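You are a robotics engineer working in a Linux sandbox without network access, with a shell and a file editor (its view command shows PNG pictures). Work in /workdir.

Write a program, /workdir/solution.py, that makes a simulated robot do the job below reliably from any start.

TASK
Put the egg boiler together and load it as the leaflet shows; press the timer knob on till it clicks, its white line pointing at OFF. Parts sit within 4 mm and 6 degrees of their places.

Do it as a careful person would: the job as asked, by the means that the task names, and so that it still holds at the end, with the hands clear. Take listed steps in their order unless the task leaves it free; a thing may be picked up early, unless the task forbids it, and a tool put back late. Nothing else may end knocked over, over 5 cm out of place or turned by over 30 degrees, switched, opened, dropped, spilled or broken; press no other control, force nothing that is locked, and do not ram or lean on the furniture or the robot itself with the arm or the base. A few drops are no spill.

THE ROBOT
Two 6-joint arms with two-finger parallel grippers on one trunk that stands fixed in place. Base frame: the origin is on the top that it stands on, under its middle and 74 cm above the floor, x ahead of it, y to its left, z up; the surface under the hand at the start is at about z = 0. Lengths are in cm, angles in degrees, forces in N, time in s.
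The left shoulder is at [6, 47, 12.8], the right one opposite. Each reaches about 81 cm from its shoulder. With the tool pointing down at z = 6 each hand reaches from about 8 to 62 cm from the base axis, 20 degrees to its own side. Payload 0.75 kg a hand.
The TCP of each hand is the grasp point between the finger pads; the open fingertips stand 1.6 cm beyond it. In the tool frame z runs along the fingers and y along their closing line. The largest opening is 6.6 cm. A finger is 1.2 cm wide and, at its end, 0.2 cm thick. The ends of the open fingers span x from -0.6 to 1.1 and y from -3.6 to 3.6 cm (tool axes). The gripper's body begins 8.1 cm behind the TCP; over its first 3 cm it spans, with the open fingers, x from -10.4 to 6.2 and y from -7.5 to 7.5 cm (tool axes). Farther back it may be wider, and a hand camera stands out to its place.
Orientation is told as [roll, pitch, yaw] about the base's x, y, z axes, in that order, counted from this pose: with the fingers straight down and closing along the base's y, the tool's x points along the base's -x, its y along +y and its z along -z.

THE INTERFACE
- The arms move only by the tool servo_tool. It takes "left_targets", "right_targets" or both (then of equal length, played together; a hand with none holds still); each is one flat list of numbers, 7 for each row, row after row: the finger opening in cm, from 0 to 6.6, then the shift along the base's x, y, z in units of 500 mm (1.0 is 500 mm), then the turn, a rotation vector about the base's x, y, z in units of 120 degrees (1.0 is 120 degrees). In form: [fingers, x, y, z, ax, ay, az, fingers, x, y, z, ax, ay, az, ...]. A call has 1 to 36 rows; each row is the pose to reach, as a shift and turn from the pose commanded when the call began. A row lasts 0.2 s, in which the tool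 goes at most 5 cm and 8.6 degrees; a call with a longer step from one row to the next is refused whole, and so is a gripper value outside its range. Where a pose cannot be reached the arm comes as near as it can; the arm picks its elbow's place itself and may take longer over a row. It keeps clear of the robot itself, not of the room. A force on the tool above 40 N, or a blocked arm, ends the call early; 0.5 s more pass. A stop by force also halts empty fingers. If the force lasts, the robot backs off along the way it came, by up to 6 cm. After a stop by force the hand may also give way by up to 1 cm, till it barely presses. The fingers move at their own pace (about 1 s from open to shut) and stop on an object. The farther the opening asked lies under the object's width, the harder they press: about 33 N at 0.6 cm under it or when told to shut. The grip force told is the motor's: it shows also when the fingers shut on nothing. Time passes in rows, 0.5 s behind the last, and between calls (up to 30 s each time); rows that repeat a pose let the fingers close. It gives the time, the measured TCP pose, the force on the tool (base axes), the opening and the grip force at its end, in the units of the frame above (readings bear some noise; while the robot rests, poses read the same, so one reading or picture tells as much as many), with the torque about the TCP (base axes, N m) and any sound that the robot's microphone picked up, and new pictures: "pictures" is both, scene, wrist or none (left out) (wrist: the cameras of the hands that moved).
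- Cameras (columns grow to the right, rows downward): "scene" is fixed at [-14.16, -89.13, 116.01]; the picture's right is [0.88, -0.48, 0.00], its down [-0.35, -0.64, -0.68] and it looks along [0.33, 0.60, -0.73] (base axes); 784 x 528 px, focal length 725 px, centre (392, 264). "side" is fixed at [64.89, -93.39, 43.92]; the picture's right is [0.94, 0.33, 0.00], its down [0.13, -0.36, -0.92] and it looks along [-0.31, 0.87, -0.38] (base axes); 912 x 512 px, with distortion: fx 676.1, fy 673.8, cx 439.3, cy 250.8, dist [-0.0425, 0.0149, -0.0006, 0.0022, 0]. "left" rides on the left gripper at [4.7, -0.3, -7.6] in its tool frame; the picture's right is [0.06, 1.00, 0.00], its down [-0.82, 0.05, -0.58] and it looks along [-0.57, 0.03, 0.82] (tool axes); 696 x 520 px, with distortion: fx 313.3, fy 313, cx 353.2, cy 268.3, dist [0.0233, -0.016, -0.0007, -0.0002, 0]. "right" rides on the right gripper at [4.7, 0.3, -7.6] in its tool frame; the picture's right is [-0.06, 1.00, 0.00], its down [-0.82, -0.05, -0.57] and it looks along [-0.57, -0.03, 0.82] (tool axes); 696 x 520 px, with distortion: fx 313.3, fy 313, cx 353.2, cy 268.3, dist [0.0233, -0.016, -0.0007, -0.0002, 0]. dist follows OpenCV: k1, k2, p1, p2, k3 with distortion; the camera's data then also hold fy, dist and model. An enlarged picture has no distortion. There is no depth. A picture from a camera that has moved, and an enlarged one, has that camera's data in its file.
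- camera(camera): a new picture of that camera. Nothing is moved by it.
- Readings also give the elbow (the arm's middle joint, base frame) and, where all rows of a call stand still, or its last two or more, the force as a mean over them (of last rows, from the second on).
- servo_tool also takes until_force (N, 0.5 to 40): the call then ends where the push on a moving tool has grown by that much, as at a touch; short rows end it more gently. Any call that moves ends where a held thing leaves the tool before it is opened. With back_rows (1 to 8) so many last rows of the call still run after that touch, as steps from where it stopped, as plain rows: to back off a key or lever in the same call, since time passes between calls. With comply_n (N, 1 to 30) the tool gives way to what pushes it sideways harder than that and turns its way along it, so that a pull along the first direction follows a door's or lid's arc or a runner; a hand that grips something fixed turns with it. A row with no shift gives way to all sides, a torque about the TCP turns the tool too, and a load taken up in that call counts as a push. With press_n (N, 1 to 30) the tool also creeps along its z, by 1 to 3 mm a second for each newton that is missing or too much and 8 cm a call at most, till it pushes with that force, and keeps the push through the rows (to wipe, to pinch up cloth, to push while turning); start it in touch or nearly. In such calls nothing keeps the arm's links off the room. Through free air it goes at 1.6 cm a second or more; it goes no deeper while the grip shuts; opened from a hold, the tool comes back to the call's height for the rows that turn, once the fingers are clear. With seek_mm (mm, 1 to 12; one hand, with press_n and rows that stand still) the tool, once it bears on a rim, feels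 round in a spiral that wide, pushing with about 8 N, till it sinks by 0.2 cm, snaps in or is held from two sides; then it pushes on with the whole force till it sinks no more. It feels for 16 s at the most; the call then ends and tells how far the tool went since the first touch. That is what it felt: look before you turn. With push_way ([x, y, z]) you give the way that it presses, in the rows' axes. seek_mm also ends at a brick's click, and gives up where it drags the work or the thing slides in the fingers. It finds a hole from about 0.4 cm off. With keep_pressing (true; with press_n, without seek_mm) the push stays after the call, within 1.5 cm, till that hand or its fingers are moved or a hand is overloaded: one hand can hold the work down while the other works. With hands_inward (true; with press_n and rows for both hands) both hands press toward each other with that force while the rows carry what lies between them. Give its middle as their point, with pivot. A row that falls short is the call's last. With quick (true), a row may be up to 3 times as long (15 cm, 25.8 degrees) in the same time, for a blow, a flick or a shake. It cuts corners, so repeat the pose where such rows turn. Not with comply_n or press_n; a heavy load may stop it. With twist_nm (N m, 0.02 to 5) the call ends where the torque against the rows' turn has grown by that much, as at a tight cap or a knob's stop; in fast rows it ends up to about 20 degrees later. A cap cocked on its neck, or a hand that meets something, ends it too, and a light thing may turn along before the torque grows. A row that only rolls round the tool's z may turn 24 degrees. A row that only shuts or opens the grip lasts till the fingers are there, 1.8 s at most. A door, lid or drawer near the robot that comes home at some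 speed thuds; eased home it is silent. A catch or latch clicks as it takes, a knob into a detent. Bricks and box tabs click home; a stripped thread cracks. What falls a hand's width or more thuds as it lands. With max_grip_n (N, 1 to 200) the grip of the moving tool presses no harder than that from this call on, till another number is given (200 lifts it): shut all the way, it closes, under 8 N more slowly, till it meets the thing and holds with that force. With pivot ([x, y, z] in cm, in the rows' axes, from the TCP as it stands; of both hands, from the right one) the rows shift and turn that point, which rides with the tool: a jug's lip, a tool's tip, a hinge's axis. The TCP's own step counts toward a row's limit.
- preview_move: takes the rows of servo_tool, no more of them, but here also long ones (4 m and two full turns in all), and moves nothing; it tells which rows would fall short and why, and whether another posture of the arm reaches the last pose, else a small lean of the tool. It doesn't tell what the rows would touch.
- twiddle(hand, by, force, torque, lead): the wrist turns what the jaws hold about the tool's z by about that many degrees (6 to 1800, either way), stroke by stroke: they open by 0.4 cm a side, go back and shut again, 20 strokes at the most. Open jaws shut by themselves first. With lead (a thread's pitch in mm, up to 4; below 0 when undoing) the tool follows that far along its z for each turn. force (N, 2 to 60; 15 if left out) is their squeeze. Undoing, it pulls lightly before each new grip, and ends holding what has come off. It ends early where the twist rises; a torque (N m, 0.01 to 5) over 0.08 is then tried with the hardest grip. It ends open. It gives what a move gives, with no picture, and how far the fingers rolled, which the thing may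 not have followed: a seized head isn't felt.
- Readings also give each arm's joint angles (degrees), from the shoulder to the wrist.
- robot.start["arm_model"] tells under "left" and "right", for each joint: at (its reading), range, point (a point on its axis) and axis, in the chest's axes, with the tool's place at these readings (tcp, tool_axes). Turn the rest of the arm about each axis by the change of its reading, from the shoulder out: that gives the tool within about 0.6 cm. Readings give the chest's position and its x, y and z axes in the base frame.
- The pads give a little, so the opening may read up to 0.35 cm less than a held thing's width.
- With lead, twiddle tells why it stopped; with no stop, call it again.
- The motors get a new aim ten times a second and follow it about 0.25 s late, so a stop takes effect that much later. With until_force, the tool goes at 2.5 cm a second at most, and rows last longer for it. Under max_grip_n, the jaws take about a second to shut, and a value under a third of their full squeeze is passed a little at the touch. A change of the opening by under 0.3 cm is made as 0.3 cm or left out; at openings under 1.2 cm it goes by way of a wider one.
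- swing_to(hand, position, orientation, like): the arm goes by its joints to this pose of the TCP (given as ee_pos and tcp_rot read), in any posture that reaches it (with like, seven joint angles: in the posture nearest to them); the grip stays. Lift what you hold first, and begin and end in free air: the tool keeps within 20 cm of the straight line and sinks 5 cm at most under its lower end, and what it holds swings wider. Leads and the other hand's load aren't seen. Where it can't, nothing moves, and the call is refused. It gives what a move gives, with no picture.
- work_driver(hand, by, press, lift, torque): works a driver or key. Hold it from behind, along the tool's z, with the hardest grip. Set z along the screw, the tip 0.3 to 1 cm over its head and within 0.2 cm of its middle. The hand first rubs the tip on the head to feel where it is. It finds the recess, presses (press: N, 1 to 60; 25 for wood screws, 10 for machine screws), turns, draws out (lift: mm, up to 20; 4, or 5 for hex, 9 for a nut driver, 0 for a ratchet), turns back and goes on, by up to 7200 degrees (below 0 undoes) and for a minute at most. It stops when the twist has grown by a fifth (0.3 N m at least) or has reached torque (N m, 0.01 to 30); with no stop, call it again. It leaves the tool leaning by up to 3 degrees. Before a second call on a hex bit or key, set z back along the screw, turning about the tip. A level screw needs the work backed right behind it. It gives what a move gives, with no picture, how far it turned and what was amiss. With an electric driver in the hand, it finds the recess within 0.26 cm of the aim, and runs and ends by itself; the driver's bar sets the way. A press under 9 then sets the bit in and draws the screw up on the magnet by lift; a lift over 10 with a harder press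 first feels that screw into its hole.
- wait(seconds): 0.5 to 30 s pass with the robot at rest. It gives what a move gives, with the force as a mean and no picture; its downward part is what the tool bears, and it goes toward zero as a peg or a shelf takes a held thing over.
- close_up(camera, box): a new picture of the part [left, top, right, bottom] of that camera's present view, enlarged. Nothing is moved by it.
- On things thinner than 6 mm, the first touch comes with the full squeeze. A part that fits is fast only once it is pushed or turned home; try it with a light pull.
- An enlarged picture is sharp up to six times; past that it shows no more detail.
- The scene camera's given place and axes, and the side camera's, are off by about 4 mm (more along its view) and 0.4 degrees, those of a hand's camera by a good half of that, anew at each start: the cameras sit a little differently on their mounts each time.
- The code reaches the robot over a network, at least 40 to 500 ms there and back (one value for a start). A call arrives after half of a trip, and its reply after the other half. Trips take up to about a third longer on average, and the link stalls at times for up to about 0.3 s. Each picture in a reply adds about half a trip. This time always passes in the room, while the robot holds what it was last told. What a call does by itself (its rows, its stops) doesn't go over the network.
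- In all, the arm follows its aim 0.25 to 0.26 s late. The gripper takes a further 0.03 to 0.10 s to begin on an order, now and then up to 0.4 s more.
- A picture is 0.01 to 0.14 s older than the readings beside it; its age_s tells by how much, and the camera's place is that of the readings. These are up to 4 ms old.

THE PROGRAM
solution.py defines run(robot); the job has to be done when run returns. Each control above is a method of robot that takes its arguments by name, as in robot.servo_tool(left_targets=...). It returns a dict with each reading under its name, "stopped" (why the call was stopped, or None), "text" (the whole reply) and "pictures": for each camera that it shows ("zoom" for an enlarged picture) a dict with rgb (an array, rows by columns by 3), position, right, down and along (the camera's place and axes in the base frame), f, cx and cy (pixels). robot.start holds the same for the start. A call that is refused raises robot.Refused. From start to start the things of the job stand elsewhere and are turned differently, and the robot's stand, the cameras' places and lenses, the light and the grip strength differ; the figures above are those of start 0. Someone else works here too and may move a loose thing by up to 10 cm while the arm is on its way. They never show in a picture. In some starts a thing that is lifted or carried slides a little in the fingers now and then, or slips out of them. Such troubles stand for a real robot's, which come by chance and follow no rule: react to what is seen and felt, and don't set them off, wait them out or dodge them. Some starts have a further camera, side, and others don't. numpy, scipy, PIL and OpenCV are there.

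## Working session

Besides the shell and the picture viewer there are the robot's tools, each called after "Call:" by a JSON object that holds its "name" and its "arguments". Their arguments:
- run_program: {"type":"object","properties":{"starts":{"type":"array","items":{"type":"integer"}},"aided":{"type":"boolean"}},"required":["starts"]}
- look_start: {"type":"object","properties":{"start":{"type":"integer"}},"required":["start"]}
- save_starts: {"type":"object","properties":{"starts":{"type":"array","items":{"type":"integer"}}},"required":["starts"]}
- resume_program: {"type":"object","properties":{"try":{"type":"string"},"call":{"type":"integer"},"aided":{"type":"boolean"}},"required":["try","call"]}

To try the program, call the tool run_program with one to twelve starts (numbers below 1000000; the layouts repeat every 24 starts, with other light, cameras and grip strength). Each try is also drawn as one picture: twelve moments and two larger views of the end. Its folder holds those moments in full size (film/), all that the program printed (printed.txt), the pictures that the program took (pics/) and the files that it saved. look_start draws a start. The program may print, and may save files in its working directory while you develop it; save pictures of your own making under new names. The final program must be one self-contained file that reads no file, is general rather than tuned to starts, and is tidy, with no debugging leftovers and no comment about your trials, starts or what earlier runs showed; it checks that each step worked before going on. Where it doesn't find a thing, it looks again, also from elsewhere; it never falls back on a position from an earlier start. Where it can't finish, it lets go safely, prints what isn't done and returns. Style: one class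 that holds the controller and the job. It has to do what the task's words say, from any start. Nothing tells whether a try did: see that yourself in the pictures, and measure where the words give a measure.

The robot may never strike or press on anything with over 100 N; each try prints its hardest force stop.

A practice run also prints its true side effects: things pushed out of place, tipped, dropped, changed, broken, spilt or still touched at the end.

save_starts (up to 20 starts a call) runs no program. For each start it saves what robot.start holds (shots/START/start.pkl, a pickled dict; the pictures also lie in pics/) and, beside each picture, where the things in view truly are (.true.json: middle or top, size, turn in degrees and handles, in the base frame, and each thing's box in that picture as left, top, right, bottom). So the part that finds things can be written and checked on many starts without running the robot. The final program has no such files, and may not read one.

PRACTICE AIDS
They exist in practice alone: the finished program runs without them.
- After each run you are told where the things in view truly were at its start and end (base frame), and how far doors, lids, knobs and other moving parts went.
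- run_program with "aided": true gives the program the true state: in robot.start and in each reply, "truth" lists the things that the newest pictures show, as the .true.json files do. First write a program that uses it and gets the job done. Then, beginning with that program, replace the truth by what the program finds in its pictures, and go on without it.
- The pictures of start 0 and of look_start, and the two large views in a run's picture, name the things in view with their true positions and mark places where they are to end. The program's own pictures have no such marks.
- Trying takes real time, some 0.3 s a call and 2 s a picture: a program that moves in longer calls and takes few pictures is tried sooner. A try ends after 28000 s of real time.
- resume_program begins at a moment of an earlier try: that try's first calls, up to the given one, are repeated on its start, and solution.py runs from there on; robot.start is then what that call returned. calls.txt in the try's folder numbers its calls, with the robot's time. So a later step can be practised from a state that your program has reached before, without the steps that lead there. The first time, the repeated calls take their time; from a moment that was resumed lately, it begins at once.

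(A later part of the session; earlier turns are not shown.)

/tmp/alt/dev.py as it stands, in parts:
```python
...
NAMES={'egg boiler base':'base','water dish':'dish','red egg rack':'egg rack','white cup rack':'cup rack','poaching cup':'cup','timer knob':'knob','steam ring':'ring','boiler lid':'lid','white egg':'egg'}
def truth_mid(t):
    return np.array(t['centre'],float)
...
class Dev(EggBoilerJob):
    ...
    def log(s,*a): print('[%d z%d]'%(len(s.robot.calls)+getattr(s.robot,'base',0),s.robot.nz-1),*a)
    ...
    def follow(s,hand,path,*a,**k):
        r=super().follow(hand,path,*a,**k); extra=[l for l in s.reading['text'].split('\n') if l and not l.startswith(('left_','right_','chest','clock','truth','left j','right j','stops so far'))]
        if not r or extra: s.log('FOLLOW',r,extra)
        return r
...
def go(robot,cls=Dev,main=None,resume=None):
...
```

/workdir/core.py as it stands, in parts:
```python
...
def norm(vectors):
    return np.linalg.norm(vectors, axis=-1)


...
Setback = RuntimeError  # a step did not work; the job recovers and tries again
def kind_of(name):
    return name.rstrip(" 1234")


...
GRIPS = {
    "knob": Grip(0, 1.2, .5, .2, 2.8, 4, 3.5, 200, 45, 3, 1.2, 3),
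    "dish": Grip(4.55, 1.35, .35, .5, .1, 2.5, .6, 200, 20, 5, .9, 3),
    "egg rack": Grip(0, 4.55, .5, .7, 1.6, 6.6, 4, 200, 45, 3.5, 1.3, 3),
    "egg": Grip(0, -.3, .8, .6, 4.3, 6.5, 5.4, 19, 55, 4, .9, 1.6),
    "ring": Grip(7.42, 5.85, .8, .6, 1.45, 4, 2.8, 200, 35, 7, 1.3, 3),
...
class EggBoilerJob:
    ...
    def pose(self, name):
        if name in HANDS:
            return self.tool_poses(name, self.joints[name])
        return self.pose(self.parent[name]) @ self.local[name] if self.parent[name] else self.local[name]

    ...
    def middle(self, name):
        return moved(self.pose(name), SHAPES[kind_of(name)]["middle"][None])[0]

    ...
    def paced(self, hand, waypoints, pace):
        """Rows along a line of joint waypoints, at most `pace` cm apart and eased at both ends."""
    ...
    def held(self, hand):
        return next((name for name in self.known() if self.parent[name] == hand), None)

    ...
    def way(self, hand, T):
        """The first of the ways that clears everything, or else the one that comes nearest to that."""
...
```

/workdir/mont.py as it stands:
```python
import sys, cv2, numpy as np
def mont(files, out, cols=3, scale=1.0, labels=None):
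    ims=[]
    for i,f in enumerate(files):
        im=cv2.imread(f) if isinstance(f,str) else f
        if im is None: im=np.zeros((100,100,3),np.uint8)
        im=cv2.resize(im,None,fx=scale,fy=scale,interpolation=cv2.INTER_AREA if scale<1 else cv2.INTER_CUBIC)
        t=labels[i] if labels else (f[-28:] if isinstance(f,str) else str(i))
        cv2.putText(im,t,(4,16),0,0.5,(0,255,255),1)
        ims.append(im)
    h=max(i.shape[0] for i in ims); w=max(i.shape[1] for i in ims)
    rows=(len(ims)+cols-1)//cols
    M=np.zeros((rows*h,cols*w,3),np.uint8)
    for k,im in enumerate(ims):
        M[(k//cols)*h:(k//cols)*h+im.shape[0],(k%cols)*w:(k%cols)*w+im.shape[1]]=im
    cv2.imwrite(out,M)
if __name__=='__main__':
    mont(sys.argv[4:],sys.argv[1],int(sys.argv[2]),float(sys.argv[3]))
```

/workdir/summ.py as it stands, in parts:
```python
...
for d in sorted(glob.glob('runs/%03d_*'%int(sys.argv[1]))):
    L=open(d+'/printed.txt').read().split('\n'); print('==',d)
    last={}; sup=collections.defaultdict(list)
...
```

View /workdir/runs/030_start99/film.png

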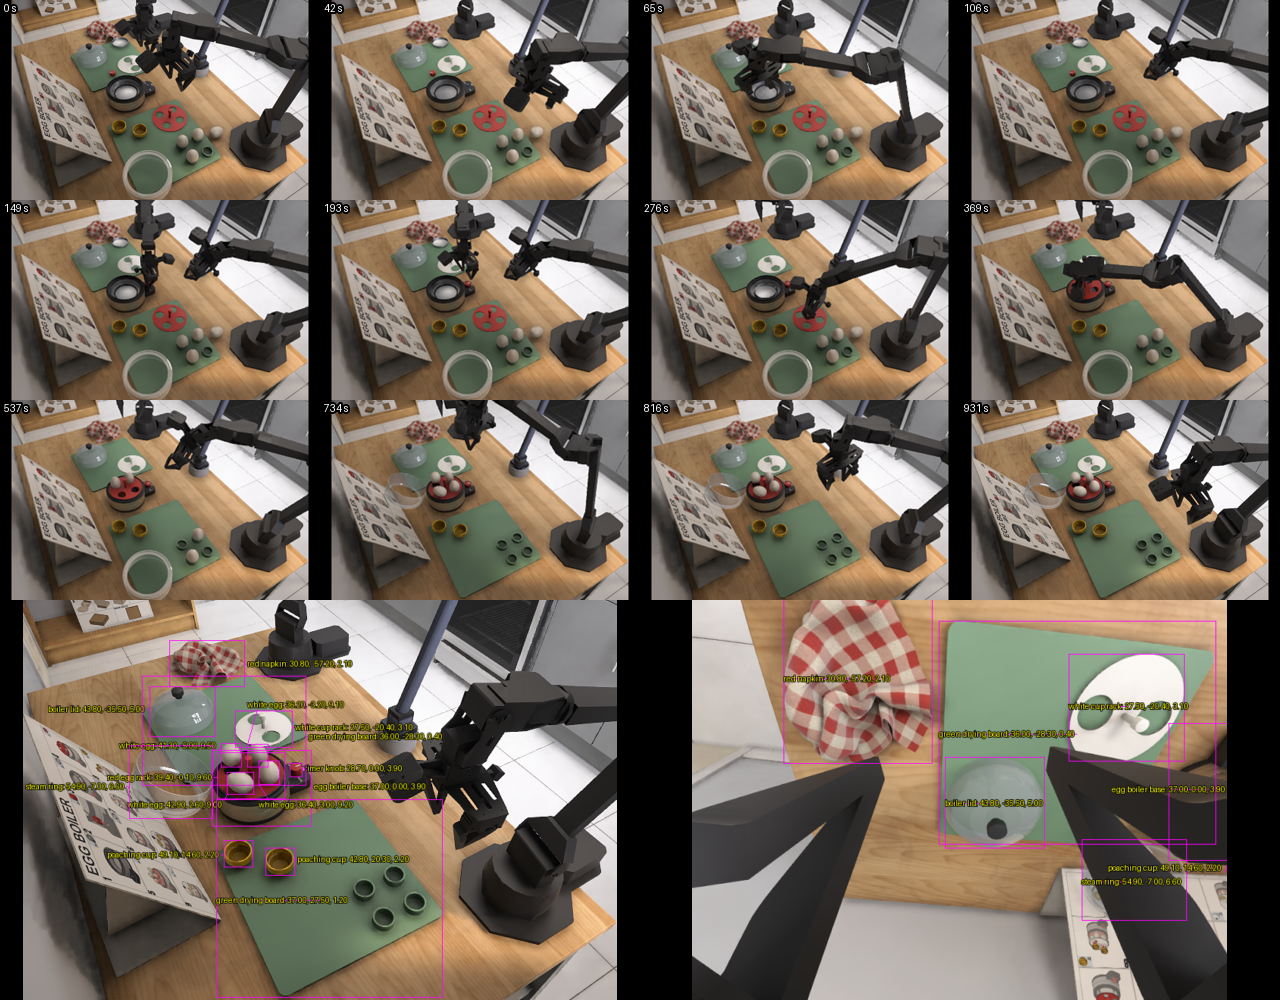

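```bash
cd /workdir; for f in runs/0[12]*_start*/printed.txt runs/03*_start*/printed.txt; do awk -v f=$f '/ MOVE /{m=$4" "$5} /fingers \(0,/{n=0} /FOLLOW False.*left the tool/{match($0,/row [0-9]+/); print f, m, substr($0,RSTART,RLENGTH), (carry?"CARRY":"lift")} /in hand/{carry=1} /fingers \(0,/{carry=0}' $f; done | sed 's#runs/##; s#/printed.txt##' | awk '{printf "%s; ", $0} END{print ""}'; ls runs | wc -l; ls runs | awk -F_ '{c[$1]++} END{for(k in c) printf "%s:%s ",k,c[k]}' | tr ' ' '\n' | sort | tr '\n' ' '
```

```text
015_start22 egg rack row 6 lift; 018_start10 egg 3 row 5 CARRY; 022_start4 egg 2 row 5 CARRY; 022_start9 egg rack row 6 lift; 023_start16 cup 1 row 4 lift; 023_start34 egg 4 row 6 CARRY; 024_start13 egg 2 row 7 CARRY; 024_start34 egg rack row 6 CARRY; 030_start97 lid  row 6 lift; 030_start98 cup 1 row 6 lift; 030_start99 ring  row 21 CARRY; 
120
003:1 004:1 005:1 006:1 007:1 008:1 009:1 010:1 011:6 012:1 013:1 014:4 015:8 016:3 017:2 018:10 019:1 020:1 021:1 022:12 023:12 024:8 025:1 026:12 027:1 028:12 029:4 030:12 
```

```bash
cd /workdir; cat replay.py | head -60; cat rep.py | head -40
```

```text
# replay.py op kind run[:start].. : redo recorded track/find ops with the present code; old -> new support and error
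from rep import *
import re,io,contextlib
op,kind=sys.argv[1:3]; V='-v' in sys.argv; rows=[]
for r in [a for a in sys.argv[3:] if a!='-v']:
  p=r.split(':')
  for d in sorted(glob.glob('runs/%03d_start%s'%(int(p[0]),p[1] if len(p)>1 else '*'))):
    R=Run(d); out=[]
    for f in R.fits:
        n=f['name']
        if kind_of(n)!=kind or f['op']!=op or len(f['pre']['snap'])<5: continue
        if len(p)>2 and not int(p[2])<=f['view']['nz']<=int(p[3]): continue
        j=R.set(f); j.sups=[]; v=R.view(f); a=f.get('args',())
        if a: a=([np.r_[s,0][:3] for s in a[0]],)
        res=getattr(EggBoilerJob,op)(j,v,n,*a)
        old=[x for x in f['sups'] if x is not None] or [0]; new=[x for x in j.sups if x is not None] or [0]
        pick=max if op=='find' else (lambda s:s[-1] )
        out.append('%s%d%s>%s%d%s'%('' if f['res'] else '!',100*pick(old),'c' if a else '','' if res else '!',100*pick(new),'' if res else '@%d'%v['nz']))
        if V: print(v['nz'],v['frame'][:5],out[-1],j.sups,j.err(n),j.rel(n) if n in j.local and j.parent[n] and 'base' in j.local else '')
    print(d[5:],' '.join(out),flush=True)
"""offline replay / overlay helpers"""
import sys, glob, pickle, json, os
sys.path.insert(0,'/workdir')
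from core import *
import dev, core
from PIL import Image
from mont import mont
class Fake:
    class Refused(Exception): pass
    def __init__(s,start): s.start=start; s.calls=[]; s.nz=0; s.truth=start.get('truth')
def rundir(r):
    return r if os.path.isdir(str(r)) else glob.glob('/workdir/runs/%03d_*'%int(r))[0]
class Run:
    def __init__(s,r,cls=None):
        s.dir=rundir(r); s.d=pickle.load(open(s.dir+'/rec.pkl','rb')); s.fits=s.d['fits']; s.calls=s.d['calls']
        s.zooms=sorted(glob.glob(s.dir+'/pics/*zoom.png'),key=lambda p:int(os.path.basename(p).split('_')[0]))
        s.job=(cls or dev.Dev)(Fake(s.d['start'])); s.job.keep=False
    def rgb(s,nz): return np.array(Image.open(s.zooms[nz]).convert('RGB'))
    def view(s,f):
        v=dict(f['view']); v['image']=cv2.GaussianBlur(s.rgb(v['nz']).astype(np.float32),(0,0),1); return v
    def set(s,f,post=False,keep=False):
        j=s.job; p=f['pre'] if 'pre' in f else f
        if not keep: j.restore(p['snap'])
        j.joints=dict(p['joints']); j.reading=p['reading']; j.robot.truth=f.get('truth'); j.robot.nz=f['view']['nz']+1 if 'view' in f else 0
        for k,v in p.get('more',{}).items(): setattr(j,k,v)
        if post: j.parent,j.local,j.offset=(dict(x) for x in f['post'])
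        return j
    def sel(s,nz=None,name=None,op=None):
        return [f for f in s.fits if (nz is None or f['view']['nz']==nz) and (name is None or f['name']==name) and (op is None or f['op']==op)]
def draw(job,view,rgb,names=None,k=2,edges=None,grip=False):
    im=cv2.resize(rgb,None,fx=k,fy=k,interpolation=cv2.INTER_CUBIC)
    def dots(px,c):
        for p in px: cv2.circle(im,tuple(((p+.5)*k*16-8).astype(int)),14,c,-1,cv2.LINE_AA,4)
    for n in (job.known() if names is None else names):
        if n not in job.local: continue
        e=job.outline(view,n,job.pose(n))
        if e.shape[1]: dots(job.project(view,moved(job.pose(n),e[0]))[0],(0,255,255) if n!='base' else (255,0,255))
    for pts in edges or []: dots(job.project(view,pts)[0],(255,255,0))
    if grip:
        h=view['frame'].split()[0]
```

```bash
cd /workdir; cat >> dev.py <<'EOF'

class Dropper(Dev):
    """recovery test: opens the fingers at a random row of a carry"""
    CHANCE={'knob':.5,'dish':.5,'egg rack':.5,'egg':0,'ring':.6,'cup rack':.6,'cup':.4,'lid':.8}
    def place(s,name,hand,stop):
        if not hasattr(s,'dropped'): s.dropped=set(); s.rng=np.random.default_rng(int(os.getcwd().split('start')[-1].split('_')[0]))
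        s.armed=name not in s.dropped and s.rng.random()<s.CHANCE[kind_of(name)]; s.dropped.add(name)
        try: return super().place(name,hand,stop)
        finally: s.armed=False
    def travel(s,hand,T,pace=4):
        name=s.held(hand)
        if not (getattr(s,'armed',False) and name): return super().travel(hand,T,pace)
        s.armed=False; path=s.paced(hand,s.way(hand,T),pace); k=int(s.rng.integers(2,min(len(path),33))); real=s.robot
        class Cut:
            def __getattr__(_,a): return getattr(real,a)
            def servo_tool(_,**kw):
                rows=np.reshape(kw[hand+'_targets'],(-1,7)); rows[k-1:,0]=min(GRIPS[kind_of(name)].width+1.3,6.6); return real.servo_tool(**{hand+'_targets':rows.ravel().tolist()})
        s.robot=Cut()
        try: s.follow(hand,path[:k+2],0)
        finally: s.robot=real
        at=s.middle(name); s.robot.wait(seconds=1.5); s.robot.camera(camera='scene')
        c=[t for t in s.robot.truth or [] if NAMES.get(t['name'])==kind_of(name)]; t=min(c,key=lambda t:norm(truth_mid(t)[:2]-at[:2])) if c else None
        s.log('DROP',name,'row %d/%d'%(k,len(path)),'from',at,'landed',t and (t['centre'],'tilt',t['tilt']),'base',s.pose('base')[:2,3])
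        raise Setback('dropped')
    def install(s,name):
        return super().install(name)
EOF
cat > solution.py <<'EOF'
import sys; sys.path.insert(0,"/workdir"); import dev
def run(robot): dev.go(robot, dev.Dropper)
EOF
python -c "import dev"
```

```text
(no output)
```

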